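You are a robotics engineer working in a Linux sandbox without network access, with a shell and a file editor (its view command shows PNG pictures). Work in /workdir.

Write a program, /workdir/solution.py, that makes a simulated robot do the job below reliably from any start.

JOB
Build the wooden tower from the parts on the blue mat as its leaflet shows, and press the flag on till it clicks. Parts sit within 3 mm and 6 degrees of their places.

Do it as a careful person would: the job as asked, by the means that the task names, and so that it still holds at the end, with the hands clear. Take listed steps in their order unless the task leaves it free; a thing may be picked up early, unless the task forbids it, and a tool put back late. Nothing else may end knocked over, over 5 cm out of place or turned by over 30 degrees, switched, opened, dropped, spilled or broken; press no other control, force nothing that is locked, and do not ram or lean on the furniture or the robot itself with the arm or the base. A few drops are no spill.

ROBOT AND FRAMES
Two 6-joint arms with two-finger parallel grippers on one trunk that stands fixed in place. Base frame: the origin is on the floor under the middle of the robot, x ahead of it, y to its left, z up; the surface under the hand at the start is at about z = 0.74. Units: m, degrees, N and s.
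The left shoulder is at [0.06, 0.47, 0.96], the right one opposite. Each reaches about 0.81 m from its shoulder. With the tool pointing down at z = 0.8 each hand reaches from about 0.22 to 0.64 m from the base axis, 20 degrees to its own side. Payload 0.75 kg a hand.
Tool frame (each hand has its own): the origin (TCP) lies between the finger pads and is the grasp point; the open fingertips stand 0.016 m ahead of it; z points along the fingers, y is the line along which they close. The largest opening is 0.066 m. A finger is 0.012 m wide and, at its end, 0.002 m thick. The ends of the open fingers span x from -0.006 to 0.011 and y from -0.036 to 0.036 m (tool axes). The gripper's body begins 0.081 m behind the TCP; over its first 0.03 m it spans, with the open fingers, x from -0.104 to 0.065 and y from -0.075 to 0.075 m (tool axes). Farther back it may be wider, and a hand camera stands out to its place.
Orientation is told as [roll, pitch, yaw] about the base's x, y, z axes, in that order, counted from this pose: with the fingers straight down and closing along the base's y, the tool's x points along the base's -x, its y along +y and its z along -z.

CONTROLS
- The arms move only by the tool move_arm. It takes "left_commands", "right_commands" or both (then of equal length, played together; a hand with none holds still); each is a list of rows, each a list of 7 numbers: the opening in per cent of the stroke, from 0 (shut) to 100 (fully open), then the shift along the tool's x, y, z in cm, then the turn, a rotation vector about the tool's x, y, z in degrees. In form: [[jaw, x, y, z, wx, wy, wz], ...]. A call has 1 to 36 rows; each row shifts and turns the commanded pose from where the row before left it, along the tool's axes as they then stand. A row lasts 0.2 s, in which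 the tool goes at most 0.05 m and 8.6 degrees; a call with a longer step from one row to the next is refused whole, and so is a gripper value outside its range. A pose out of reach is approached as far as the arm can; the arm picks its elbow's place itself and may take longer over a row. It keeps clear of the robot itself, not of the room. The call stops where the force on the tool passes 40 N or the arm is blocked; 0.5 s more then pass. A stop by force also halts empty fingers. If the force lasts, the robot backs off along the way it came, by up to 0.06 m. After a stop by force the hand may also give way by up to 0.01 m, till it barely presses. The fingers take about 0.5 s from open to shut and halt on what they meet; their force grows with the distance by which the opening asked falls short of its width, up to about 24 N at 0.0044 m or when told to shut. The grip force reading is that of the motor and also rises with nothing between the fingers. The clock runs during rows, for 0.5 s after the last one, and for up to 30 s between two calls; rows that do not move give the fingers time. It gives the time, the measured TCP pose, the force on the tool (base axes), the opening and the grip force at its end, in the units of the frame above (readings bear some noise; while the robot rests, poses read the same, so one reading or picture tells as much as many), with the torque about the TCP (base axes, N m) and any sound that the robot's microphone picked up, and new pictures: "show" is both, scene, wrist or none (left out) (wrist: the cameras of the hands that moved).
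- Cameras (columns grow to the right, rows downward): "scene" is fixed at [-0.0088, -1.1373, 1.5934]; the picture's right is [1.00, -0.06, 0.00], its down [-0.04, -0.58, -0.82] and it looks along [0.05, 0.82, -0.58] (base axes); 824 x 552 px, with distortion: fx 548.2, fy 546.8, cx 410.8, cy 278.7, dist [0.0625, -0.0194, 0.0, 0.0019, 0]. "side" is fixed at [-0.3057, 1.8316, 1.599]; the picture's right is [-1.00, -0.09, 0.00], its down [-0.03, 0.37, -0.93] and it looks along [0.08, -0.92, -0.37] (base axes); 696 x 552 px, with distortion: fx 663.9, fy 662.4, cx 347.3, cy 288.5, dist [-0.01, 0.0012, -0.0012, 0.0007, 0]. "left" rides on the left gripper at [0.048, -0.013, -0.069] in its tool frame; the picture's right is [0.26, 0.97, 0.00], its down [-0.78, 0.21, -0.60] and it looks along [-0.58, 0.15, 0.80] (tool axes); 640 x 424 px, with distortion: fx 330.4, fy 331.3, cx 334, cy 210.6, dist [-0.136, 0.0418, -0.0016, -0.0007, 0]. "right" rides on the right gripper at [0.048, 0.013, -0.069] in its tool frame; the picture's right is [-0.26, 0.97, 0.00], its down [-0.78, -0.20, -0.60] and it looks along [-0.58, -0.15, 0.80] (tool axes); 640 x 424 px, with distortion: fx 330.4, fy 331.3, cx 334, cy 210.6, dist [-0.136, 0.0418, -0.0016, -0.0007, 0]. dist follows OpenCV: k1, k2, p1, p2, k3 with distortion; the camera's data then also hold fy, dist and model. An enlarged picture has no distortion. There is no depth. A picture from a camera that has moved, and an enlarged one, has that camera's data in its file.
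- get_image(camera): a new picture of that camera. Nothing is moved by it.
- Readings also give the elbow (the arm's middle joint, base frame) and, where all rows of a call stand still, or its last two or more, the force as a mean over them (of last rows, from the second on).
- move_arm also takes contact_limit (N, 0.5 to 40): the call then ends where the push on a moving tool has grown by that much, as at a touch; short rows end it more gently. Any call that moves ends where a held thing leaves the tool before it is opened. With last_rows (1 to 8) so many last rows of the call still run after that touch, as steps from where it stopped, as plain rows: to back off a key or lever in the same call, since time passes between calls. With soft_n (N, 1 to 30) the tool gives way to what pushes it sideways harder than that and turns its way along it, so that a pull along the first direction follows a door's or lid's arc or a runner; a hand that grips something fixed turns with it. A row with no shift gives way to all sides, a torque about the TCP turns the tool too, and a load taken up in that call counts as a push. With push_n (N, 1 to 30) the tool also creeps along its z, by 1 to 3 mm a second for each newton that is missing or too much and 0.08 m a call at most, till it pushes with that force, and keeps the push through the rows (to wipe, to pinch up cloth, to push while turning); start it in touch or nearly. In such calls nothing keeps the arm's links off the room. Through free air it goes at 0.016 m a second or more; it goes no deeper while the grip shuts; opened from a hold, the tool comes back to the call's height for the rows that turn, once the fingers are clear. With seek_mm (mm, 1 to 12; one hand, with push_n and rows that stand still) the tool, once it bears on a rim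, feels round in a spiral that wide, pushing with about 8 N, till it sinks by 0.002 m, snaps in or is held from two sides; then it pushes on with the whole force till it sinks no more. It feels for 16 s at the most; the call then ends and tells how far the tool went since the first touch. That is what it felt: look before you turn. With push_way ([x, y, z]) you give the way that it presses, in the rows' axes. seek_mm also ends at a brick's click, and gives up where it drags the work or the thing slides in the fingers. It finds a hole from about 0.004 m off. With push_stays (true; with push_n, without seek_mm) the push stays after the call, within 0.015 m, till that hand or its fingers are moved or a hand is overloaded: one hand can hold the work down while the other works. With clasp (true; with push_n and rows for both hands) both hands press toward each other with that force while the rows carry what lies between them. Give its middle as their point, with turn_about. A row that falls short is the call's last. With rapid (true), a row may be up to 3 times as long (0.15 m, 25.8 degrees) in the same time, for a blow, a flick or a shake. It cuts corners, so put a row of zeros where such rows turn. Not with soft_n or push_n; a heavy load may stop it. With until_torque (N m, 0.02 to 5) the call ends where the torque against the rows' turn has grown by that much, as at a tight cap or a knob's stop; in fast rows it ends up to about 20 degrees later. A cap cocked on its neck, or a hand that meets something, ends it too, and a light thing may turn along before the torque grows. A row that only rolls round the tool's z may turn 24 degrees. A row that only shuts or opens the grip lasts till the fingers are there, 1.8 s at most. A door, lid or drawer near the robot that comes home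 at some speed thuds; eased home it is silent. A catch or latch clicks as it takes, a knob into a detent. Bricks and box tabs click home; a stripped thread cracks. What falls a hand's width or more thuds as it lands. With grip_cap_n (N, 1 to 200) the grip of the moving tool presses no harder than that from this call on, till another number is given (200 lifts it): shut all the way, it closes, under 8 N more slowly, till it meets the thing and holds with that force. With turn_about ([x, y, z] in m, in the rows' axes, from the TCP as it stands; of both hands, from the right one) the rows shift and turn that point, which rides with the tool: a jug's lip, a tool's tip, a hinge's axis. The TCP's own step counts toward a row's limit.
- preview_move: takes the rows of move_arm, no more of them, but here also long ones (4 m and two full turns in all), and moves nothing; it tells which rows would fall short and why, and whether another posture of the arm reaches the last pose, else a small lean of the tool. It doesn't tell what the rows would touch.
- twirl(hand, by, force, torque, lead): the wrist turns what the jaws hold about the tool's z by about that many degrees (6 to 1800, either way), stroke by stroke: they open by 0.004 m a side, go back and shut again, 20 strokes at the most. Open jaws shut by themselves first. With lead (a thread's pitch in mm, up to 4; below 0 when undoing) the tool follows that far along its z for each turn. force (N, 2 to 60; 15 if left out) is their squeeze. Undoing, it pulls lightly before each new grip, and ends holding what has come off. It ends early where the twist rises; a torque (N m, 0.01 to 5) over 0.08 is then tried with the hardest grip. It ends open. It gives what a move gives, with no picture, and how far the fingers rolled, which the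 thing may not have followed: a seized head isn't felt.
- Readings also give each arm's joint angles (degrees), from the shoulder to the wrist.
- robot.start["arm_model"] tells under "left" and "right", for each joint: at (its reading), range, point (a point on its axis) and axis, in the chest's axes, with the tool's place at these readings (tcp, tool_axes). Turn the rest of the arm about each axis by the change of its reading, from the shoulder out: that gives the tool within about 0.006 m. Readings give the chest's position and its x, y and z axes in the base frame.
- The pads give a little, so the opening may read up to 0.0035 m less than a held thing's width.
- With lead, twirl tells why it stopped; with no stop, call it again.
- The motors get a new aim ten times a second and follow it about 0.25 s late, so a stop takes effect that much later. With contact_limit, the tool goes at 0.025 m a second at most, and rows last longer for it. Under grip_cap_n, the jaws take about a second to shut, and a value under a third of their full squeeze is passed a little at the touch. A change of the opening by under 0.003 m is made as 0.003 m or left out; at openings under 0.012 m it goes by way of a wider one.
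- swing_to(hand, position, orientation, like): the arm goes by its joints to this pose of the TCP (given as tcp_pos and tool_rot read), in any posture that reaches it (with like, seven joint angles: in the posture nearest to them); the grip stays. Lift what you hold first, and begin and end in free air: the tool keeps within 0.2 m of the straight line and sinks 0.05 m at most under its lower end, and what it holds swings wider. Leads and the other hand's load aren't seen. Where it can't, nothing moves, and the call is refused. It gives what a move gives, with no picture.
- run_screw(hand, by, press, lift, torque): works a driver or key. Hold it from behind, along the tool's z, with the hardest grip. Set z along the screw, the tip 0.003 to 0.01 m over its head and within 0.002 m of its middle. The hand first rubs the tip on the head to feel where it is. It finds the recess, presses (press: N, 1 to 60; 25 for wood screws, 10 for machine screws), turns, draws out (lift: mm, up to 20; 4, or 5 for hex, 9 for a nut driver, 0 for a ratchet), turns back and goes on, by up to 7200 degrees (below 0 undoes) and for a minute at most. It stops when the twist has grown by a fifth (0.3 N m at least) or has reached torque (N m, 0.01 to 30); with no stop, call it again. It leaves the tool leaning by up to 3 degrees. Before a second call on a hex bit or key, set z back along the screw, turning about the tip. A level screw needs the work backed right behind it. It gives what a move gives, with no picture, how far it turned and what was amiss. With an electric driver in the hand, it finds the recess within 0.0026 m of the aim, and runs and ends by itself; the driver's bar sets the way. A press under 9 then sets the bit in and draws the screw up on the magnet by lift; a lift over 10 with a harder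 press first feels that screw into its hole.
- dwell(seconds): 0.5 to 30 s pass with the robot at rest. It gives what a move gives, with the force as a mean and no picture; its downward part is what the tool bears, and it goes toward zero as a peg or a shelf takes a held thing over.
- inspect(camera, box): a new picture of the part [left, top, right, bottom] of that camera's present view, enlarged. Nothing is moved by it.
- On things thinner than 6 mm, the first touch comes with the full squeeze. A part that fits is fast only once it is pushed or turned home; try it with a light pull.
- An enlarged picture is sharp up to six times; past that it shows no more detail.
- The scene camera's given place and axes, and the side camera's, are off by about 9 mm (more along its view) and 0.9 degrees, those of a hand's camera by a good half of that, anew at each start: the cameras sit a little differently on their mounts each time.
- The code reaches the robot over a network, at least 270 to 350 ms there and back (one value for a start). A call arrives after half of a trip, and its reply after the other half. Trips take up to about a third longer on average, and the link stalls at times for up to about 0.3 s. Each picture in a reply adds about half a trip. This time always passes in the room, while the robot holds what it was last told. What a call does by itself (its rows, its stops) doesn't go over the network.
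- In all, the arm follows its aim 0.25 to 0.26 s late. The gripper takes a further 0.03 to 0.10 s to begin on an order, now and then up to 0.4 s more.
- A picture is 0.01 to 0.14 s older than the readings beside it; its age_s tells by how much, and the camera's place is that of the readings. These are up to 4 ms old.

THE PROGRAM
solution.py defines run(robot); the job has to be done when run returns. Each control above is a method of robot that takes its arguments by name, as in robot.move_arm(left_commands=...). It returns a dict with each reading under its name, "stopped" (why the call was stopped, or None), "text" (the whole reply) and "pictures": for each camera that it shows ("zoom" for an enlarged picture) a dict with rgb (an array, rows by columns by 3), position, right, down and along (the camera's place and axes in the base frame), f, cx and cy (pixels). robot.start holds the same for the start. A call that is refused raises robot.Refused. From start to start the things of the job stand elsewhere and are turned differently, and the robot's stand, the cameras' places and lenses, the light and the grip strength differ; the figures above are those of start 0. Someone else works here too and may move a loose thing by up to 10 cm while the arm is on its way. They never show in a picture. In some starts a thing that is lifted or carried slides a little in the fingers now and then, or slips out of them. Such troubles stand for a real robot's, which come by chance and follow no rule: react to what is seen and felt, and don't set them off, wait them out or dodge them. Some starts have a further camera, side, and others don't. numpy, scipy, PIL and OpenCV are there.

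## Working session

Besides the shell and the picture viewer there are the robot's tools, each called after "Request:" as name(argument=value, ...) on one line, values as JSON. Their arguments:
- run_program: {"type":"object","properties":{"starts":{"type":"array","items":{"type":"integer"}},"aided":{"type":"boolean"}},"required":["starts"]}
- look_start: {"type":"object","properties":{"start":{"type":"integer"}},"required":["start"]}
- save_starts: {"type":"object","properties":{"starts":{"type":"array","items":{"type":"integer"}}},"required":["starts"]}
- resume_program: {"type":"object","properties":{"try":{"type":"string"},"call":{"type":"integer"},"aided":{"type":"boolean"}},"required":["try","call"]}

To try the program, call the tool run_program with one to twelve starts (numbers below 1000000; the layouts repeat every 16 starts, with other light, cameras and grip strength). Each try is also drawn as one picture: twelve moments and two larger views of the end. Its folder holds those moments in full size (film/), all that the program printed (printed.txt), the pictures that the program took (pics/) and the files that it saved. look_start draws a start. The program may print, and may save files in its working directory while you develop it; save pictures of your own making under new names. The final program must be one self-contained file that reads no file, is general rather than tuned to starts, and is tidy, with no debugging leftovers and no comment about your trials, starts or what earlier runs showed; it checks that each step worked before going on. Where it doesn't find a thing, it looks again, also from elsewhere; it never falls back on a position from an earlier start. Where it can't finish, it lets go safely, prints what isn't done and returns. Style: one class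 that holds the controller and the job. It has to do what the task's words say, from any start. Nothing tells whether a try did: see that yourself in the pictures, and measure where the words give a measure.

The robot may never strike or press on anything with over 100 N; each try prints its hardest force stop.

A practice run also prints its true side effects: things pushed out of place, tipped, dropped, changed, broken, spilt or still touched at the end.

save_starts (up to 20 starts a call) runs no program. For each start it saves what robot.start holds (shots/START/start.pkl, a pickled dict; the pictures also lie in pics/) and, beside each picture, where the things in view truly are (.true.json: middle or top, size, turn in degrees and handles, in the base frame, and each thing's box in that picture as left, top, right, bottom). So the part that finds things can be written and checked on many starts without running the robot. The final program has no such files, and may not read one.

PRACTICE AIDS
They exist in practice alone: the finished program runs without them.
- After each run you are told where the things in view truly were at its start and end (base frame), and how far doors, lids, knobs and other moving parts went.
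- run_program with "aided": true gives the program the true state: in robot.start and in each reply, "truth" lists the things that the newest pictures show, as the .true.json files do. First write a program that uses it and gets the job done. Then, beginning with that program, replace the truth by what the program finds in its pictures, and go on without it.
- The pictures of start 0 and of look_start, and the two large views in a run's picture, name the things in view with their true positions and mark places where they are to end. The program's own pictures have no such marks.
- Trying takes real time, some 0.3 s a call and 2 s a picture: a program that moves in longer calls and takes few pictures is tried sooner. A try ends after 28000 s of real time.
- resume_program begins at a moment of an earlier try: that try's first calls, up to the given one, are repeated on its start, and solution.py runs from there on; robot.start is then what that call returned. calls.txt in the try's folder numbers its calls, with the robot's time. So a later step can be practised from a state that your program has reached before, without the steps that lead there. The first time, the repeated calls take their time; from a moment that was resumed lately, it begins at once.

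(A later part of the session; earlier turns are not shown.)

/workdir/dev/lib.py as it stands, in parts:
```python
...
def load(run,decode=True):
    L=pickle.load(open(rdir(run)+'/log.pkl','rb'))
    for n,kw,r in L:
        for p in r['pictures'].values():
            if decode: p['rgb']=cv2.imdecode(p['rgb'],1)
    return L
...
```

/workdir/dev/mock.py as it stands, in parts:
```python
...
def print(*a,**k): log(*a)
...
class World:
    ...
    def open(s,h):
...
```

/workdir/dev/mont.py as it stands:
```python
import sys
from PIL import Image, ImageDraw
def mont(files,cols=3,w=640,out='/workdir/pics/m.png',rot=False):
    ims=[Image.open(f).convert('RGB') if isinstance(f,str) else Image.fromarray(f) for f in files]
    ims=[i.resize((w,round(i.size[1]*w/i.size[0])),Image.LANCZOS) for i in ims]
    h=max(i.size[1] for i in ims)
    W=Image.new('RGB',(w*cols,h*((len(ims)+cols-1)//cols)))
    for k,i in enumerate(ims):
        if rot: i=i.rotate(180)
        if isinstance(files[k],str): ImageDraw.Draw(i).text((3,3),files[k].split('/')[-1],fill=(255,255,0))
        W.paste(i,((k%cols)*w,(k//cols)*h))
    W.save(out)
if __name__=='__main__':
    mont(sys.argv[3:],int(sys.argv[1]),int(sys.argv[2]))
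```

```bash
cd /workdir; cat src/c_vision.py; cat dev/mock.py
```

```text
# ---------------------------------------------------------------- matching shapes to pictures
#
# A body is a pair of a shape and its pose. A spread holds the standard deviations
# of a pose: three of the shape's centre and three of its turn, in the base's axes.


def make_view(picture, camera, cover=()):
    """A picture without distortion, the camera's pose, and the bodies that hide things in it."""
    rgb, focal, middle = picture["rgb"], picture["f"], np.array([picture["cx"], picture["cy"]])
    if "dist" in picture:
        lens, ideal = (np.array([[focal, 0, middle[0]], [0, fy, middle[1]], [0, 0, 1]]) for fy in (picture["fy"], focal))
        maps = cv2.initUndistortRectifyMap(lens, np.array(picture["dist"]), None, ideal, rgb.shape[1::-1], cv2.CV_32FC1)
        rgb = cv2.remap(rgb, *maps, cv2.INTER_CUBIC)
    return Record(rgb=rgb.astype("f4"), focal=focal, middle=middle, size=np.array(rgb.shape[1::-1]),
                  camera=camera, eye=camera[:3, 3], cover=list(cover), filtered={})


def moved(view, by):
    """The same picture, with the camera and the cover moved by a pose."""
    camera = by @ view.camera
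    return Record(**{**vars(view), "camera": camera, "eye": camera[:3, 3], "cover": [(s, by @ t) for s, t in view.cover]})


def project(view, points):
    """Pixels of points, and the points in the camera's axes."""
    local = (points - view.eye) @ view.camera[:3, :3]
    return local[..., :2] / np.maximum(local[..., 2:], 1) * view.focal + view.middle, local


def in_picture(view, pixels, margin=4):
    return ((pixels > margin) & (pixels < view.size - 1 - margin)).all(-1)


def pixels_per_mm(view, point):
    return view.focal / max(project(view, point)[1][2], 20)


def silhouette(view, bodies):
    mask = np.zeros(view.rgb.shape[:2], np.uint8)
    for shape, at in bodies:
        for solid in shape.solids:
            pixels = project(view, apply(at, solid))[0].clip(-9000, 9000)
            cv2.fillConvexPoly(mask, cv2.convexHull(pixels.round().astype(np.int32)), 1)
    return mask


def hidden(points, eye, bodies):
    """Which of the points the bodies hide from the eye."""
    out, rays, lengths = np.zeros(len(points), bool), unit(eye - points), np.linalg.norm(eye - points, axis=1)
    for shape, at in bodies:
        centre = centre_of(shape, at) - eye
        near = np.flatnonzero(~out & (centre @ centre - (rays @ centre) ** 2 < shape.radius ** 2))
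        if len(near):
            planes = np.swapaxes(shape.planes, 0, 1) @ inv(at)
            closing = planes[..., :3] @ rays[near].T + 1e-9
            reach = (planes @ np.r_[eye, 1] + 0.02)[..., None] / closing
            enters, leaves = np.where(closing > 0, reach, 0).max(0), np.where(closing < 0, reach, 1e4).min(0)
            out[near] = (enters.clip(0) < np.minimum(leaves, lengths[near] - 0.5)).any(0)
    return out


def facing(shape, at, eye):
    """Indices of the edge points that would show if nothing stood before them."""
    first, second = (shape.normals * unit(apply(inv(at), eye[None]) - shape.points)).sum(2)
    return np.flatnonzero(np.select([shape.kind == PRINTED, shape.kind == OUTLINE],
                                    [first > 0.22, first * second < 0], np.maximum(first, second) > 0.02))


def edge_points(view, bodies, cover=None):
    """The edge points of the bodies in the picture; with a cover, only those that nothing hides."""
    points, along, kind = [], [], []
    for shape, at in bodies:
        index = facing(shape, at, view.eye)
        points.append(apply(at, shape.points[index]))
        along.append(shape.along[index] @ at[:3, :3].T)
        kind.append(shape.kind[index])
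    points, along, kind = map(np.concatenate, (points, along, kind))
    if cover is not None:
        keep = in_picture(view, project(view, points)[0])
        keep[keep] = ~hidden(points[keep], view.eye, bodies + cover)
        points, along, kind = points[keep], along[keep], kind[keep]
    pixels, local = project(view, points)
    run = (project(view, points + 0.01 * along)[0] - pixels) / 0.01
    normal, scale = unit(run[:, ::-1] * [1, -1]), view.focal / np.maximum(local[:, 2:], 1)
    slope = (np.c_[normal, -(normal * (pixels - view.middle)).sum(1) / view.focal] * scale) @ view.camera[:3, :3].T
    return Record(points=points, along=along, pixels=pixels, normal=normal, slope=slope, printed=kind == PRINTED,
                  weight=np.minimum(1, np.linalg.norm(run, axis=1) / scale[:, 0]))


def derivatives(view, blur):
    """The colours' two slopes and the brightness's three curvatures, relative to the light nearby."""
    if blur not in view.filtered:
        smooth = cv2.GaussianBlur(view.rgb, (0, 0), blur)
        light = cv2.blur(smooth, (int(4 * blur) * 2 + 1,) * 2) + 25
        grey = smooth[..., :2].mean(2)
        bends = np.dstack([cv2.Sobel(grey, -1, *order, scale=blur ** 2 / 4) for order in ((2, 0), (1, 1), (0, 2))])
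        view.filtered[blur] = [cv2.Sobel(smooth, -1, *order, scale=blur / 8) / light for order in ((1, 0), (0, 1))]
        view.filtered[blur].append(bends / light[..., :2].mean(2, keepdims=True))
    return view.filtered[blur]


def edge_offers(view, edges, reach):
    """For each edge point, the offsets and strengths of the best like-running edges of the picture near it."""
    blur = 1.2 if reach < 12 else 2.4
    steps = np.arange(-int(2 * reach / blur) - 1, int(2 * reach / blur) + 2) * blur / 2
    normal = edges.normal[:, None, None]
    taps = (edges.pixels[:, None, None] + steps[:, None, None] * normal
            + np.array([[-2], [0], [2]]) * blur * normal[..., ::-1] * [1, -1])
    gx, gy, bend = (cv2.remap(layer, taps.astype("f4").reshape(len(taps), -1, 2), None, cv2.INTER_LINEAR)
                    .reshape(len(taps), -1, 3, 3).mean(2) for layer in derivatives(view, blur))
    a, b = edges.normal.T[..., None]
    xx, xy, yy = np.moveaxis(bend, 2, 0)
    printed = edges.printed[:, None]
    across = np.where(printed, xx * a * a + 2 * xy * a * b + yy * b * b,
                      np.linalg.norm(gx * a[..., None] + gy * b[..., None], axis=2))
    astray = np.where(printed, abs(xx * b * b - 2 * xy * a * b + yy * a * a) + abs((yy - xx) * a * b + xy * (a * a - b * b)),
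                      np.linalg.norm(gy * a[..., None] - gx * b[..., None], axis=2))
    before, here, after = across[:, :-2], across[:, 1:-1], across[:, 2:]
    peak = (here > before) & (here >= after)
    offsets = steps[1:-1] + peak * blur / 4 * (before - after) / np.minimum(before + after - 2 * here, -1e-9)
    strength = np.maximum(across - 1.5 * astray, 0)[:, 1:-1] * peak
    strength = strength ** 2 / (strength ** 2 + 0.02 ** 2) * np.sqrt(strength / (strength.max(1, keepdims=True) + 1e-9))
    best = np.argsort(-strength, 1)[:, :4]
    return np.take_along_axis(offsets, best, 1), np.take_along_axis(strength, best, 1)


def agree(offsets, strength, expected, width):
    """The offset that each edge point most likely has, and the belief that it has been found at all."""
    belief = strength * np.exp(-0.5 * ((offsets - expected[:, None]) / width) ** 2)
    total = belief.sum(1)
    return (belief * offsets).sum(1) / (total + 1e-9), total / (total + 0.15)


def fit(view, shape, guess, spread, widths=(3, 2, 1.4, 1, 1), start=None, cover=(), attached=()):
    """Lays a shape's edges, and those of the bodies attached to it, onto the picture's.

    The result holds the pose, the share of the visible edges that were found (score),
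    the share of its near side that is visible (seen) and the weight of the evidence (information).
    """
    at, prior = guess if start is None else start, np.diag(np.asarray(spread, float) ** -2)
    for width in widths:
        bodies = [(shape, at)] + [(s, at @ t) for s, t in attached]
        edges = edge_points(view, bodies, view.cover + list(cover))
        if len(edges.points) < 8:
            return Record(pose=at, score=0.0, seen=0, information=0 * prior)
        offers = edge_offers(view, edges, 3 * width)
        slope = np.c_[edges.slope, np.cross(edges.points - centre_of(shape, at), edges.slope)]
        pull, step = prior @ offset(at, guess, shape.centre), np.zeros(6)
        for _ in range(5):
            offsets, belief = agree(*offers, slope @ step, width)
            weighted = slope.T * belief * edges.weight * 0.4 / width ** 2
            step = np.linalg.solve(weighted @ slope + prior, weighted @ offsets + pull)
        at = nudge(at, step, shape.centre)
    score = np.average(agree(*offers, slope @ step, 1.0)[1], weights=edges.weight)
    showing = ~hidden(edge_points(view, bodies).points, view.eye, bodies)
    return Record(pose=at, score=score, seen=len(slope) / showing.sum(), information=weighted @ slope)


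def edge_likeness(view, slack):
    """For eight directions, how much each pixel looks like lying within slack of such an edge."""
    if ("likeness", slack) not in view.filtered:
        gx, gy, _ = derivatives(view, 1.2)
        covered = cv2.dilate(silhouette(view, view.cover), np.ones((9, 9))) > 0
        layers = []
        for a, b in zip(np.cos(np.arange(8) * np.pi / 8).tolist(), np.sin(np.arange(8) * np.pi / 8).tolist()):
            edge = (np.linalg.norm(gx * a + gy * b, axis=2) - 2 * np.linalg.norm(gy * a - gx * b, axis=2)).clip(0) ** 2
            edge = cv2.dilate(edge / (edge + 0.03 ** 2), cv2.getStructuringElement(cv2.MORPH_ELLIPSE, (slack | 1,) * 2))
            layers.append(np.where(covered, 0.2, cv2.GaussianBlur(edge, (0, 0), slack / 2.5)))
        view.filtered["likeness", slack] = np.pad(layers, ((0, 0), (1, 1), (1, 1)), constant_values=0.2)
    return view.filtered["likeness", slack]


def rate(view, edges, shifts, slack, motion=np.eye(4)):
    """A quick score of edge points that are moved by a pose and then by each of many small shifts."""
    if not len(edges.points):
        return np.zeros(len(shifts))
    some = np.linspace(0, len(edges.points) - 1, min(90, len(edges.points))).astype(int)
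    pixels, local = project(view, apply(motion, edges.points[some] + [0 * edges.along[some], edges.along[some]]))
    run = pixels[1] - pixels[0]
    layer = np.round(np.arctan2(-run[:, 0], run[:, 1]) * 8 / np.pi).astype(np.int32) % 8
    x, y, z = local[0].T[:, None].astype("f4") + (shifts @ view.camera[:3, :3]).T[..., None].astype("f4")
    column, row = ((v / z * float(view.focal) + float(mid + 1.5)).astype(np.int32).clip(0, int(size) + 1)
                   for v, mid, size in zip((x, y), view.middle, view.size))
    layers = edge_likeness(view, slack)
    return layers.take((layer * layers.shape[1] + row) * layers.shape[2] + column).mean(1)


def search(view, shape, guess, spread, cover=(), attached=(), tries=3):
    """Like fit, for a guess that may be too far off for the nearest edges to be the right ones."""
    scale = pixels_per_mm(view, centre_of(shape, guess))
    pitch = np.clip(max(spread[:3]) / 3, 3 / scale, 10 / scale)

    def around(deviations, step):
        steps = grid(*(np.arange(-n, n + 1) for n in (2.5 * np.array(deviations) / step).astype(int))) * step
        steps = steps[np.linalg.norm(steps / deviations, axis=1) < 2.8]
        return steps, 0.005 * ((steps / deviations) ** 2).sum(1)

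    (shifts, shift_cost), found = around(spread[:3], pitch), []
    edges = edge_points(view, [(shape, guess)] + [(s, guess @ t) for s, t in attached], list(cover))
    for turn, turn_cost in zip(*around(spread[3:], max(2 * pitch / shape.radius, max(spread[3:]) / 4))):
        at = nudge(guess, np.r_[0, 0, 0, turn], shape.centre)
        scores = rate(view, edges, shifts, int(np.ceil(pitch * scale / 2) * 2 - 1), at @ inv(guess)) - shift_cost
        found += [(scores[k] - turn_cost, shifts[k], at) for k in np.argsort(-scores)[:tries]]
    starts = [guess] + [pose(shift) @ at for _, shift, at in sorted(found, key=lambda entry: -entry[0])[:tries]]
    widths = np.geomspace(max(2.0, 0.5 * pitch * scale), 1, 5)
    return max((fit(view, shape, guess, spread, widths, at, cover, attached) for at in starts), key=lambda f: f.score)


def refit(view, shape, guess, usual, disturbed, cover, enough):
    """Like search within the usual spread. If that scores less than enough, a clearly better pose in the wider one."""
    near = search(view, shape, guess, usual, cover)
    far = near if near.score > enough or near.seen < 0.2 else search(view, shape, guess, disturbed, cover)
    return far if far.score > near.score + 0.055 else near


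def wooden(view, shape, at):
    """Whether a fair share of a body has the colour of wood, or of brass."""
    red, green, blue = view.rgb[silhouette(view, [(shape, at)]) > 0].T
    return np.mean((red > 1.08 * green) & (green > 1.08 * blue)) > 0.25


def overlap(one, other):
    """Whether two parts share too much room for both to be there."""
    return any(within(a.shape, apply(inv(a.pose) @ b.pose, b.shape.points), 0.8).mean() > 0.15
               for a, b in ((one, other), (other, one)))


def candidates(view, shape, rests, middle, reach, level, count):
    """The likeliest poses of a shape that rests within reach of the middle; level gives the height below it."""
    scale = pixels_per_mm(view, middle)
    pitch = max(3.6 / scale, shape.radius / 20, 1.5)
    spots = grid(*[np.arange(-reach, reach, pitch)] * 2, [0]) + middle
    spots[:, 2] = level(spots)
    spots = spots[in_picture(view, project(view, spots + shape.centre[2] * Z)[0], 12)]
    span = span_of(shape, np.eye(4))
    turns = [spin(Z, yaw) @ rest for rest in rests for yaw in (
        np.arange(0, 2 * np.pi / len(shape.alike), 2 * pitch / span) if rest[2, 2] > 0.99 else
        np.arange(0, 2 * np.pi, 2 * pitch / shape.radius))]
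    tiles = np.round((spots - middle) / 150) @ [100, 1, 0]
    best, which, found = np.zeros(len(spots)), np.zeros(len(spots), int), []
    for inside in (tiles == tile for tile in np.unique(tiles)):
        centre = spots[inside].mean(0)
        scores = [rate(view, edge_points(view, [(shape, pose(centre) @ turn)]), spots[inside] - centre, int(pitch * scale) | 1)
                  for turn in turns]
        best[inside], which[inside] = np.max(scores, 0), np.argmax(scores, 0)
    while len(found) < count and best.any():
        k = best.argmax()
        found.append(pose(spots[k]) @ turns[which[k]])
        best[np.linalg.norm(spots - spots[k], axis=1) < 0.5 * span] = 0
    return found


# mock.py SEED0 SEED1 [p_slip p_knock] : kinematic logic simulator (perception stubbed from truth)
import os; os.environ['PAR']='1'; os.environ['OMP_NUM_THREADS']='1'; os.environ['OPENBLAS_NUM_THREADS']='1'
exec(open('/workdir/dev/lib.py').read()); cv2.setNumThreads(1)
import traceback
if not os.path.exists('/tmp/mockbase.pkl'):
    R=Run('21.24'); b0=R.builder(0); L0=R.L[0][2]
    for p in L0['pictures'].values(): p['rgb']=np.zeros((424,640,3),'u1')
    pickle.dump((L0,{h:(a.mount,a.error) for h,a in b0.arms.items()},b0.blue,b0.base.pose),open('/tmp/mockbase.pkl','wb'))
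L0,CAL,BLUE,_=pickle.load(open('/tmp/mockbase.pkl','rb'))
V=int(os.environ.get('V',0)); LOG=[]
def log(*a):
    LOG.append(' '.join(map(str,a)))
    if V: _print(LOG[-1],flush=True)
_print=print
def print(*a,**k): log(*a)
def radial(p): return min(np.hypot(*(p[:2]-SHOULDER[h][:2])) for h in HANDS)
def ctx():
    f=sys._getframe(); out=[]
    while f:
        if f.f_code.co_name in vars(TowerBuilder): out.append(f.f_code.co_name)
        f=f.f_back
    return '<'.join(out[2:6])
class World:
    class Refused(Exception): pass
    def __init__(s,seed,slip,knock):
        s.rng=r=np.random.default_rng(seed); s.start=L0; s.n=0; s.slip=slip; s.knock=knock; s.things=[]; s.picks=0
        s.base=s.add('base',pose([r.uniform(480,590),r.uniform(-170,60),TABLE],r.uniform(0,7)*Z))
        yaw=r.integers(4)*np.pi/2+r.uniform(-.3,.3); s.base.pose=pose(s.base.pose[:3,3],yaw*Z)
        for st in sorted(LEAFLET,key=lambda st:-SHAPES[st.name].radius):
            for _ in st.seats:
                t=s.add(st.name,None); rest=RESTS[st.name][1+r.integers(2) if st.name=='flag' else 0]
                while True:
                    p=np.array([r.uniform(265,770),r.uniform(-400,430),TABLE])
                    if radial(p)>(740 if st.name in('arch','large leg','small leg') else 690) or (p[0]>640 and r.random()<.5): continue
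                    t.pose=pose(p,r.uniform(0,7)*Z)@rest
                    if s.free(t,16): break
        s.lift={h:0 for h in HANDS}; s.T={h:read_tool(L0,h) for h in HANDS}; s.w={h:66. for h in HANDS}; s.held={h:None for h in HANDS}
        s.victim=r.choice([t for t in s.things if t.name in('base','large leg','large deck','wide shaft')]) if r.random()<.6 else None; s.fall=None; s.hits=0
    def add(s,name,at): s.things.append(Record(name=name,shape=SHAPES[name],pose=at,seat=None)); return s.things[-1]
    def free(s,t,gap):
        c=centre_of(t.shape,t.pose); sp=span_of(t.shape,t.pose)
        for o in s.things:
            if o is t or o.pose is None: continue
            if o.name in('base','large deck') and o.pose[2,2]>.9:
                w=75 if o.name=='base' else 50
                if np.linalg.norm((abs(apply(inv(o.pose),c[None])[0,:2])-w).clip(0))<sp*.85+gap: return False
            elif np.linalg.norm((centre_of(o.shape,o.pose)-c)[:2])<.85*(sp+span_of(o.shape,o.pose))+gap: return False
        return True
    def drop(s,t,far,rests=None):
        r=s.rng; c=centre_of(t.shape,t.pose); t.seat=None
        rests=rests or [x for k,x in enumerate(RESTS[t.name]) if k==0 or x[2,2]>-.9 and (abs(x[2,2])>.5 or 'deck' not in t.name) or 'deck' in t.name and k==1]
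        for k in range(1000):
            p=np.r_[c[:2]+r.normal(0,far*(1+k/20),2),TABLE]
            if p[0]<250 or radial(p)>700: continue
            t.pose=pose(p,r.uniform(0,7)*Z)@rests[r.integers(len(rests))]
            if s.free(t,3): break
        log('  [world]',t.name,'lies at',p[:2].round(),'up',t.pose[2,:3].round(1))
    def q(s,h):
        q=backward(h,pose(s.lift[h]*Z)@s.T[h]); q=q-sag(h,q-sag(h,q))-b.arms[h].bias; q[1]=min(q[1],70.5*DEG); return q
    def tool(s,h): return forward(h,s.q(h)+CAL[h][1])
    def reading(s,**k):
        r=dict(stopped=None,text='',pictures={})
        for h in HANDS:
            q=s.q(h); t=forward(h,q)
            r.update({h+'_tcp_pos':t[:3,3]/1e3,h+'_tool_rot':Rotation.from_matrix((t@POINTING_DOWN)[:3,:3]).as_euler('xyz',degrees=True),h+'_joint angles':np.insert(q*JOINT_SIGN[h]/DEG,2,0),h+'_width':s.w[h]/1e3,h+'_wrist_force':[0,0,0]})
        return {**r,**k}
    def swing_to(s,hand,position,orientation,like): s.T[hand]=read_tool({hand+'_tcp_pos':position,hand+'_tool_rot':orientation},hand); return s.reading()
    def shut(s,h):
        tool=s.tool(h); line=grid((1,6),np.arange(-s.w[h]/2,s.w[h]/2,.5),(9,14)); s.w[h]=0
        for t in s.things:
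            m=within(t.shape,apply(inv(t.pose)@tool,line),0)
            if m.any():
                s.w[h]=np.ptp(line[m,1]); s.held[h]=(t,inv(tool)@t.pose); t.seat=None; s.picks+=1
                if t is not s.base and s.rng.random()<s.slip: s.fall=8
                return
    def open(s,h):
        t=s.held[h][0]; s.held[h]=None; s.fall=None
        for st in LEAFLET:
            for seat in st.seats if st.name==t.name else ():
                for at in seat@(t.shape.alike if len(st.seats)>1 else QUARTER_TURNS):
                    if (abs(offset(s.base.pose@at,t.pose))<np.array([2,2,5,.06,.06,.1])*(3 if t.name=='flag' else 1)).all():
                        t.seat=at; t.pose=s.base.pose@at
                        if s.rng.random()<s.knock and t.name!='flag':
                            o=s.rng.choice([o for o in s.things if o.seat is not None and o.seat[2,3]>=at[2,3]-(70 if t.name=='large deck' else 0)]); log('  [world] knocks out',o.name); s.drop(o,30)
                        return
        low=apply(t.pose,t.shape.corners)[:,2].min()-TABLE
        if low>4: log('!! RELEASED',t.name,'%.0f high'%low,ctx()); s.hits+=1
        rest=max((x@a for x in RESTS[t.name] for a in t.shape.alike),key=lambda x:x[2,:3]@t.pose[2,:3]); dot=rest[2,:3]@t.pose[2,:3]
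        if dot>.99 or t.name in('dome','flag') and abs(t.pose[2,2]-rest[2,2])<.1:
            c=centre_of(t.shape,t.pose); fix=pose(turn=np.cross((t.pose@np.r_[rest[2,:3],0])[:3],Z)*(dot>.99)); t.pose=pose([*c[:2],TABLE])@grounded(t.shape,fix@t.pose)
        elif t.pose[2,2]>.85 or 'deck' in t.name and t.pose[2,2]>.1: s.drop(t,8,RESTS[t.name][:1])
        else: s.drop(t,12,[x for x in RESTS[t.name] if x[2,2]>-.1 and (x[2,2]>.9 or 'deck' not in t.name)])
    def collide(s,h):
        tool=s.tool(h); held=s.held[h]; pts=arm_points(h,s.q(h)+CAL[h][1],hand_points(s.w[h])); n=len(pts)
        if held and held[0] is not s.base: pts=np.r_[pts,apply(held[0].pose,held[0].shape.corners)]
        if pts[:n,2].min()<TABLE-3.5 or pts[:,2].min()<TABLE-4.5: return 'table %.0f'%(TABLE-pts[:,2].min())
        for t in s.things:
            if held and (t is held[0] or held[0] is s.base and t.seat is not None): continue
            near=np.flatnonzero(np.linalg.norm(pts-centre_of(t.shape,t.pose),axis=1)<t.shape.radius)
            if len(near):
                m=within(t.shape,apply(inv(t.pose),pts[near]),-1)&((near<n)|(t.seat is None and t is not s.base)|('insert' not in ctx() and 'press' not in ctx() and 'let_go' not in ctx()))
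                if m.any(): k=near[m][0]; return '%s by %s'%(t.name,'finger' if k<len(FINGER_POINTS) else 'hand' if k<len(HAND_POINTS) else 'forearm' if k<n else 'load')
    def move_arm(s,**k):
        s.n+=1; hit=None; out={}
        for h in HANDS:
            for row in k.get(h+'_commands',[]):
                assert np.linalg.norm(row[1:4])<5 and np.linalg.norm(row[4:])<8.6 and 0<=row[0]<=100
                s.T[h]=s.T[h]@pose(np.array(row[1:4])*10,np.array(row[4:])*DEG); s.lift[h]=0; tool=s.tool(h)
                if s.held[h]:
                    t,ih=s.held[h]
                    for at in [s.base.pose@x for st in LEAFLET if st.name==t.name for x in st.seats]:
                        d=(tool@ih-at)[:3,3]
                        if abs(d[:2]).max()<4 and -25<d[2]<0: s.lift[h]=-d[2]; tool=s.tool(h)
                if row[0]:
                    if s.held[h]: s.open(h)
                    s.w[h]=row[0]*.661
                elif not s.held[h] and s.w[h]: s.shut(h)
                if s.held[h]:
                    t,ih=s.held[h]; t.pose=level(tool@ih) if t is s.base else tool@ih
                    for o in s.things:
                        if o.seat is not None: o.pose=s.base.pose@o.seat
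                    if s.fall is not None:
                        s.fall-=1
                        if s.fall<0:
                            s.fall=None; s.held[h]=None; s.w[h]=0; log('  [world] slip',t.name); s.drop(t,40)
                            for o in s.things:
                                if o is not t and o.seat is None and o.shape.centre[2]>15 and o.pose[2,2]>.9 and np.linalg.norm((o.pose-t.pose)[:2,3])<60: s.drop(o,15)
                            s.T[h]=forward(h,s.q(h)); return s.reading(stopped='left the tool')
                v=s.victim
                if v and np.linalg.norm(tool[:3,3]-centre_of(v.shape,v.pose))<150:
                    s.victim=None; p0=v.pose
                    for _ in range(99):
                        v.pose=pose(np.r_[s.rng.uniform(-70,70,2),0])@p0@spin(Z,s.rng.normal(0,.15))
                        if s.free(v,25 if v is s.base else 5) and radial(v.pose[:3,3])<740 and v.pose[0,3]>280: break
                        v.pose=p0
                    log('  [world] moves',v.name,(v.pose-p0)[:2,3].round())
                hit=hit or s.collide(h)
        if hit: log('!! HIT',hit,ctx(),'call',s.n); s.hits+=1
        if 'press' in [sys._getframe(i).f_code.co_name for i in (2,3)]: out['heard']='snap'
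        return s.reading(**out)
    def inspect(s,camera,box):
        p=L0['pictures'][camera]; z=640/(box[2]-box[0]); return {'pictures':{'zoom':dict(rgb=p['rgb'],f=p['f']*z,cx=(p['cx']-box[0])*z,cy=(p['cy']-box[1])*z)}}
    def get_image(s,camera): return {'pictures':{camera:{k:v for k,v in L0['pictures'][camera].items() if k!='dist'}}}
_mv=make_view
def make_view(picture,camera,cover=()):
    v=_mv({k:x for k,x in picture.items() if k!='dist'},camera,cover); v.camera0=camera; return v
def fit(view,shape,guess,spread,widths=None,start=None,cover=(),attached=(),wide=2.0):
    frame=view.camera@inv(view.camera0); best=None; lim=wide*np.array(spread)+[1.5,1.5,1.5,.03,.03,.03]
    for t in W.things:
        if t.shape is shape and np.linalg.norm(centre_of(shape,frame@t.pose)-centre_of(shape,guess))<60:
            at=frame@t.pose; opts=at@shape.alike
            if t.name=='dome' and (widths is None or len(widths)!=6): opts=[TowerBuilder.keep_yaw(t,guess,at)]
            for o in opts:
                if (abs(offset(guess,o,shape.centre))<lim).all(): best=(t,o)
    at=best[1] if best else guess; bodies=[(shape,at)]+[(x,at@y) for x,y in attached]
    e=edge_points(view,bodies,view.cover+list(cover))
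    if len(e.points)<8: return Record(pose=guess,score=0.,seen=0)
    seen=len(e.points)/(~hidden(edge_points(view,bodies).points,view.eye,bodies)).sum()
    if not best: return Record(pose=guess,score=.25,seen=seen)
    others=[(t.shape,frame@t.pose) for t in W.things if t is not best[0] and not (attached and t.seat is not None)]
    sc=.8-.55*hidden(e.points[::3]+1.2*unit(view.eye-e.points[::3]),view.eye,others).mean()
    return Record(pose=nudge(at,np.r_[W.rng.normal(0,.2,3),0,0,0]),score=sc,seen=seen)
def search(view,shape,guess,spread,cover=(),attached=(),tries=3): return fit(view,shape,guess,spread,None,None,cover,attached,3.0)
def candidates(view,shape,rests,middle,reach,level,count):
    return [t.pose for t in W.things if t.shape is shape and abs(t.pose[:2,3]-middle[:2]).max()<reach and in_picture(view,project(view,centre_of(shape,t.pose))[0],12)
            and any(abs(r[2,2]-t.pose[2,2])<.2 for r in rests) and (t.pose[2,3]<TABLE+60 and t.seat is None)]
def wooden(*a): return True
def on_table(view,mask): return BLUE
def calibrate(s):
    s.base.pose=W.base.pose
    for h,a in s.arms.items(): a.mount,a.error=CAL[h]; a.lens=make_view(L0['pictures'][h],a.mount)
TowerBuilder.calibrate=calibrate
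_follow=TowerBuilder.follow
def follow(s,arm,path,free=True):
    arm.friction=-0.38*abs(sag(arm.hand,np.array(path)[-1])); _follow(s,arm,path,False)
TowerBuilder.follow=follow
_pick=TowerBuilder.pick
def pick(s,p):
    t=p.part.pose@p.grasp; log('pick',p.arm.hand,p.part.name,p.part.pose[:3,3].round(),'up',p.part.pose[2,:3].round(1),'tilt %.0f effort %.1f'%(np.degrees(np.arccos(-t[2,2].clip(-1,1))),p.effort),'twist' if not np.allclose(p.grasp,p.square_on) else '','' if p.last else '->stop %s up %.1f'%(p.goal[:2,3].round(),p.goal[2,2]),'t%.0f'%(time.process_time()-T0)); _pick(s,p)
TowerBuilder.pick=pick
_build=TowerBuilder.build
def build(s):
    try: _build(s)
    except Exception as e:
        if type(e) not in (LookupError,RuntimeError): log('!! CRASH',traceback.format_exc()[-700:])
        raise
TowerBuilder.build=build
if __name__=='__main__':
  for seed in range(int(sys.argv[1]),int(sys.argv[2])):
    LOG.clear(); T0=time.process_time(); W=World(seed,*map(float,(sys.argv[3:5] or (0,0)))); b=TowerBuilder(W); b.work()
    ok=sum(t.seat is not None for t in W.things); open('/tmp/mock_%d.txt'%seed,'w').write('\n'.join(LOG)+'\n')
    _print('seed',seed,'OK' if ok==20 else 'FAIL %d'%ok,'picks',W.picks,'hits',W.hits,'setbacks',sum('Setback' in l for l in LOG),'cpu %.0f'%(time.process_time()-T0),'|',' ; '.join(l[:110] for l in LOG if l.startswith(('!!','Stopped','While')))[:500],flush=True)
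```

```bash
cd /workdir; ls runs | tail -30; cat dev/lib.py; cat dev/hook.py; cat dev/press.py; cat dev/resume.py
```

```text
019_start3
019_start4
019_start5
019_start7
019_start8
019_start9
020_start0
020_start2
021_start17
021_start19
021_start20
021_start21
021_start22
021_start24
021_start27
021_start29
021_start30
021_start31
022_start32
022_start33
022_start34
022_start35
022_start36
022_start37
022_start38
022_start39
022_start40
022_start41
022_start43
022_start47
import sys,glob,pickle,json,time,os,io,zlib,base64
sys.path.insert(0,'/workdir/dev')
_all='/tmp/all%d.py'%os.getpid() if os.environ.get('PAR') else '/tmp/all.py'
open(_all,'w').write(''.join(open(_f).read() for _f in sorted(glob.glob('/workdir/src/[a-z]_*.py')))); exec(compile(open(_all).read(),_all,'exec'))
from mont import mont
np.set_printoptions(precision=2,suppress=True,linewidth=200)
U=np.array([1,1,1,1/DEG,1/DEG,1/DEG])
ALLSH={**SHAPES,'f-1':FINGERS[-1],'f1':FINGERS[1]}; SHID={id(v):k for k,v in ALLSH.items()}
class Upk(pickle.Unpickler):
    def persistent_load(s,k): return ALLSH[k]
def loads(b): return Upk(io.BytesIO(b)).load()
def draw(v,bodies,img=None,k=1,cover=(),col=None):
    img=cv2.resize(v.rgb,None,fx=k,fy=k,interpolation=cv2.INTER_CUBIC).clip(0,255).astype('u1') if img is None else img
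    e=edge_points(v,list(bodies),list(cover))
    for p,a,K in zip((e.pixels+.5)*k-.5,e.normal,e.printed):
        t=np.array([a[1],-a[0]])*1.5
        cv2.line(img,tuple(((p-t)*16).astype(int)),tuple(((p+t)*16).astype(int)),col or [(0,255,255),(255,0,0)][int(K)],1,cv2.LINE_AA,4)
    return img
def campose(p):
    T=np.eye(4); T[:3,:3]=Rotation.from_matrix(np.c_[p['right'],p['down'],p['along']]).as_matrix(); T[:3,3]=np.array(p['position'])*1000; return T
def rdir(run):
    run=str(run)
    if os.path.isdir(run): return run
    n,_,s=run.partition('.'); return sorted(glob.glob('/workdir/runs/%03d_*%s'%(int(n),'start'+s if s else '')))[0]
def load(run,decode=True):
    L=pickle.load(open(rdir(run)+'/log.pkl','rb'))
    for n,kw,r in L:
        for p in r['pictures'].values():
            if decode: p['rgb']=cv2.imdecode(p['rgb'],1)
    return L
class Dummy:
    class Refused(Exception): pass
    def __init__(s,L): s.start=L[0][2]
class Run:
    def __init__(s,run):
        s.dir=rdir(run); s.L=load(run,False); vars(s).update(loads(open(s.dir+'/dbg.pkl','rb').read()))
    def call(s,i): return s.L[i-s.first]
    def pic(s,i):
        p=dict(list(s.call(i)[2]['pictures'].values())[0]); p['rgb']=cv2.imdecode(p['rgb'],1); return p
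    def view(s,k):
        f=s.fits[k]; v=Record(**vars(f.view)); v.filtered={}; v.rgb=make_view(s.pic(f.i),np.eye(4)).rgb; return v
    def parts(s,k):
        f=s.fits[k]; names=['cover','attached','tries'] if f.kind=='search' else ['widths','start','cover','attached']
        kw={**dict(zip(names,f.a)),**f.k}; return f,kw
    def show(s,k,z=1,at=None):
        f,kw=s.parts(k); v=s.view(k); at=f.r.pose if at is None else at
        im=draw(v,[(f.shape,at)]+[(sh,at@t) for sh,t in kw.get('attached',())],k=z,cover=v.cover+list(kw.get('cover',())))
        cv2.putText(im,'#%d c%d %s %.2f'%(k,f.i,f.ctx,f.r.score),(5,20),0,.6,(255,255,0),2); return im
    def builder(s,k):
        b=TowerBuilder.__new__(TowerBuilder); vars(b).update(loads(zlib.decompress(s.check[k][1]))); b.robot=Dummy(s.L); return b
def shots(L):
    out=[]; last=None
    for i,(n,kw,r) in enumerate(L):
        if 'left_tcp_pos' in r: last=r
        if n in('get_image','inspect') and kw['camera'] in HANDS:
            h=kw['camera']; out.append(Record(i=i,hand=h,q=read_joints(last,h),opening=last[h+'_width']*1000,pic=list(r['pictures'].values())[0],r=last))
    return out
class Halt(Exception): pass
class Replay:
    class Refused(Exception): pass
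    def __init__(s,L,stop=10**9): s.L=L; s.start=L[0][2]; s.i=0; s.stop=stop
    def __getattr__(s,name):
        def call(**kw):
            s.i+=1
            if s.i>=s.stop: raise Halt
            assert s.L[s.i][0]==name,(s.i,name,s.L[s.i][0]); return s.L[s.i][2]
        return call
def calibrated(run):
    L=load(run); b=TowerBuilder(Replay(L))
    for a in b.arms.values(): b.anchor(a); a.parked=False
    b.calibrate(); return b,L
def scatter(x,y,c=None,xl=None,yl=None,title='',W=440,H=330,size=None):
    x,y=np.asarray(x,float),np.asarray(y,float); xl=xl or (x.min(),x.max()); yl=yl or (y.min(),y.max()); im=np.full((H,W,3),255,'u1')
    f=lambda a,b:(int((a-xl[0])/(xl[1]-xl[0])*(W-1)),int((yl[1]-b)/(yl[1]-yl[0])*(H-1)))
    def ticks(l):
        s=10**np.floor(np.log10((l[1]-l[0])/3)); s*=[1,2,5][int(((l[1]-l[0])/s>8))+int((l[1]-l[0])/s>16)]; return np.arange(np.ceil(l[0]/s),l[1]/s)*s
    for t in ticks(xl): cv2.line(im,f(t,yl[0]),f(t,yl[1]),(215,)*3); cv2.putText(im,'%g'%round(t,3),(f(t,0)[0],H-4),0,.35,(0,0,0))
    for t in ticks(yl): cv2.line(im,f(xl[0],t),f(xl[1],t),(215,)*3); cv2.putText(im,'%g'%round(t,3),(2,f(0,t)[1]),0,.35,(0,0,0))
    for k,(a,b) in enumerate(zip(x,y)): cv2.circle(im,f(a,b),2 if size is None else int(size[k]),[(0,0,220),(220,0,0),(0,150,0),(0,0,0)][int(c[k]) if c is not None else 0],-1)
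    cv2.putText(im,title,(40,14),0,.45,(0,0,0)); return im

import pickle, time, io, zlib, base64, traceback
np.set_printoptions(precision=2,suppress=True,linewidth=200)
U=np.array([1,1,1,1/DEG,1/DEG,1/DEG])
ALLSH={**SHAPES,'f-1':FINGERS[-1],'f1':FINGERS[1]}; SHID={id(v):k for k,v in ALLSH.items()}
class Pk(pickle.Pickler):
    def persistent_id(s,o): return SHID.get(id(o))
class Upk(pickle.Unpickler):
    def persistent_load(s,k): return ALLSH[k]
def dumps(o): f=io.BytesIO(); Pk(f).dump(o); return f.getvalue()
def loads(b): return Upk(io.BytesIO(b)).load()
class Recorder:
    def __init__(s,robot,first=0): s.r=robot; s.start=robot.start; s.Refused=robot.Refused; s.log=[('start',{},s.slim(robot.start))]; s.t0=time.time(); s.first=first; s.time=0
    def slim(s,r):
        r=dict(r); r['pictures']={k:{**p,'rgb':cv2.imencode('.png',np.ascontiguousarray(p['rgb']))[1]} for k,p in (r.get('pictures') or {}).items()}; return r
    def __getattr__(s,name):
        def call(**kw):
            r=getattr(s.r,name)(**kw); s.log.append((name,kw,s.slim(r))); s.time=r.get('time',s.time)
            snd=[l for l in r['text'].split('\n') if any(w in l for w in('click','sound','thud','crack','heard'))]
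            if snd or r['stopped']: ev('!!',snd,r['stopped'])
            return r
        return call
    def n(s): return len(s.log)-1+s.first
MOVES=[]; FITS=[]; CHECK=[]; EV=[]; CTX=[]; REC=[None]
def ev(*a): EV.append('%d %.0fs %s%s'%(REC[0].n(),REC[0].time,' '*len(CTX),' '.join(map(str,a))))
def brief(a):
    if isinstance(a,Record):
        if hasattr(a,'grasp'): t=a.part.pose@a.grasp if a.part.pose is not None else a.grasp; return '%s %s at %s tilt %.0f effort %.1f%s'%(a.arm.hand,a.part.name,t[:2,3].round(),np.degrees(np.arccos(-t[2,2].clip(-1,1))),a.effort,'' if a.last else ' ->stop')
        return getattr(a,'name',None) or getattr(a,'hand','')
    if isinstance(a,np.ndarray) and a.shape==(4,4): return '%s y%.1f'%(a[:3,3].round(1),heading(a)/DEG)
    return a if isinstance(a,(bool,np.bool_,int,float,str)) else ''
def wrap(name,loud=True):
    f=getattr(TowerBuilder,name)
    def g(s,*a,**k):
        if loud: ev(name,*[brief(x) for x in a])
        CTX.append(name)
        try: r=f(s,*a,**k)
        except Exception as e:
            if not hasattr(e,'told'): ev('RAISE',repr(e)); e.told=1
            raise
        finally: CTX.pop()
        if loud and r is not None and name not in QUIET_RESULT: ev(' ->',brief(r))
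        return r
    setattr(TowerBuilder,name,g)
QUIET_RESULT=('first_sight',)
for _n in 'calibrate find_missing find_base pick release set_down slide_base find_hole sight press insert seat put_aside audit leave_seated move_away anchor'.split():
    if hasattr(TowerBuilder,_n): wrap(_n)
for _n in 'identify check check_held review examine find_faults'.split(): wrap(_n,False)
DEPTH=[0]
def wrapfit(f):
    def g(view,shape,guess,spread,*a,**k):
        DEPTH[0]+=1
        try: r=f(view,shape,guess,spread,*a,**k)
        finally: DEPTH[0]-=1
        if not DEPTH[0] and CTX and not (CTX[-1] in('identify','review') and f.__name__=='fit') and CTX[-1]!='calibrate':
            FITS.append(Record(i=REC[0].n(),ctx=CTX[-1],kind=f.__name__,shape=shape,guess=guess,spread=spread,a=a,k=k,r=r,view=Record(**{**vars(view),'rgb':None,'filtered':{}})))
            if CTX[-1]!='identify' and (CTX[-1]!='examine' or f.__name__!='refit' or r.seen>.25 and (r.score<.6 or not sits(1.5*offset(guess,r.pose),5))): ev('#%d'%(len(FITS)-1),CTX[-1],f.__name__,SHID[id(shape)],'sc %.2f seen %.2f'%(r.score,r.seen),(offset(guess,r.pose,shape.centre)*U).round(1))
        return r
    return g
search,fit,refit=wrapfit(search),wrapfit(fit),wrapfit(refit)
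_follow=TowerBuilder.follow
def follow_(s,arm,path,*a,**k):
    q0=arm.q; ok=_follow(s,arm,path,*a,**k); MOVES.append((arm.hand,q0,np.array(path),arm.aim.copy(),arm.q.copy(),REC[0].n()))
    if CTX and CTX[-1] in('insert','pick','set_down','release','slide_base'):
        ev('  mv miss',(offset(forward(arm.hand,path[-1]+arm.error),s.tool(arm),PAD)*U).round(1),'F',s.reading[arm.hand+'_wrist_force'],'w %.1f'%arm.opening)
    return ok
TowerBuilder.follow=follow_
_advance=TowerBuilder.advance
def state(s):
    d={k:v for k,v in vars(s).items() if k not in('robot','reading')}; return zlib.compress(dumps(d),1)
def advance_(s):
    for a in s.arms.values():
        if hasattr(a,'lens'): a.lens.rgb=None
    CHECK.append((REC[0].n(),state(s))); ev('CHECKPOINT %d built %d missing %s'%(len(CHECK)-1,len(s.built()),[p.name for p in s.missing()] if s.mat is not None else '')); return _advance(s)
TowerBuilder.advance=advance_
RESUME=None
def main(robot): TowerBuilder(robot).work()
def run(robot):
    rec=REC[0]=Recorder(robot)
    if RESUME:
        rec.first,st,pics=pickle.loads(base64.b64decode(RESUME)); rec.start={**robot.start,'pictures':pics}
        def prepare(s): vars(s).update(loads(zlib.decompress(st)))
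        TowerBuilder.prepare=prepare
        _note=TowerBuilder.note
        TowerBuilder.note=lambda s,r: _note(s,r) if 'left_tcp_pos' in r else None
    try: main(rec)
    except Exception: ev(traceback.format_exc()); print(traceback.format_exc()[-600:])
    finally:
        pickle.dump(rec.log,open('log.pkl','wb')); open('dbg.pkl','wb').write(dumps(dict(moves=MOVES,fits=FITS,check=CHECK,first=rec.first))); open('ev.txt','w').write('\n'.join(EV)+'\n')
        print('real %.0f s, %d calls'%(time.time()-rec.t0,len(rec.log)))
exec(open('/workdir/dev/lib.py').read())
for run in sys.argv[1:]:
    R=Run(run); ev=open(R.dir+'/ev.txt').read().split('\n'); b=R.builder(len(R.check)-1)
    for l in [l for l in ev if ' press ' in l][:2]:
        w=l.split(); i0=int(w[0]); h=w[3]; arm=b.arms[h]; goal=np.array([float(x) for x in l[l.find('[')+1:l.find(']')].split()])
        ih=[f for f in R.fits if f.ctx=='check_held' and f.i<=i0][-1].r.pose; out=[]
        for i in range(i0,i0+14):
            r=R.call(i)[2]
            if h+'_tcp_pos' not in r: break
            t=forward(h,read_joints(r,h)+arm.error); p=(t@ih)[:3,3]-goal
            out.append('%.1f,%.1f,%.1f/%.0f%s'%(*p,r[h+'_wrist_force'][2],'*' if r.get('heard') else ''))
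            if r.get('heard') or r['stopped']: break
        print(run,h,'tilt %.0f'%np.degrees(np.arccos(-t[2,2])),' '.join(out))
# resume.py RUN CHECKPOINT [extra.py] : builds solution.py for resume_program
exec(open('/workdir/dev/lib.py').read())
R=Run(sys.argv[1]); n,st=R.check[int(sys.argv[2])]
src=R
if R.first: pics=pickle.loads(base64.b64decode([l for l in open(R.dir+'/solution.py') if l.startswith("RESUME='")][0].split("'")[1]))[2]
else: pics={h:{**p,'rgb':np.zeros((424,640,0),'u1')} for h,p in R.L[0][2]['pictures'].items() if h in HANDS}
open('/tmp/resume.py','w').write("\nRESUME='%s'\n"%base64.b64encode(pickle.dumps((n,st,pics))).decode())
os.system('/workdir/dev/mk.sh dbg /tmp/resume.py '+' '.join(sys.argv[3:])); print('try',os.path.basename(R.dir),'call',n)
```

```bash
cd /workdir; cat > /tmp/t.py <<'E'
exec(open('/workdir/dev/lib.py').read())
import re,collections
for d in sorted(glob.glob('runs/02[12]_*')):
    L=pickle.load(open(d+'/log.pkl','rb')); n=0
    for i,(name,kw,r) in enumerate(L):
        t=r['text']
        if 'reach' in t and name!='start':
            n+=1
            if n<=2:
                l=[x for x in t.split('\n') if 'reach' in x]
                print(d[5:],i,name,r['stopped'],l[0][:330])
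    if n: print('  total',n)
E
python3 /tmp/t.py
```

```text
021_start21 577 move_arm None right hand out of reach, approached as far as the arm can: row 3 (row 3: joint 5 at its end (1 is at the shoulder); short by 0.008 m and 0.0 degrees)
021_start21 615 move_arm None right hand out of reach, approached as far as the arm can: row 26 (row 26: the arm would meet the robot's body; short by 0.005 m and 3.0 degrees)
  total 5
022_start36 758 move_arm None right hand out of reach, approached as far as the arm can: row 22 (row 22: the arm would meet the robot's body; short by 0.006 m and 2.0 degrees)
022_start36 760 move_arm None right hand out of reach, approached as far as the arm can: row 4 (row 4: the arm would meet the robot's body; short by 0.007 m and 1.0 degrees)
  total 19
022_start38 206 move_arm None left hand out of reach, approached as far as the arm can: row 23 (row 23: the arm would meet the robot's body; short by 0.022 m and 0.0 degrees)
022_start38 208 move_arm None left hand out of reach, approached as far as the arm can: row 4 (row 4: the arm would meet the robot's body; short by 0.006 m and 0.0 degrees)
  total 5
022_start40 620 move_arm None right hand out of reach, approached as far as the arm can: row 3 (row 3: the arm would meet the robot's body; short by 0.004 m and 0.0 degrees)
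022_start40 621 move_arm None right hand out of reach, approached as far as the arm can: row 4 (row 4: the arm would meet the robot's body; short by 0.003 m and 0.0 degrees)
  total 2
022_start41 631 move_arm None right hand out of reach, approached as far as the arm can: row 2 (row 2: the arm would meet the robot's body; short by 0.003 m and 0.0 degrees)
  total 1
```

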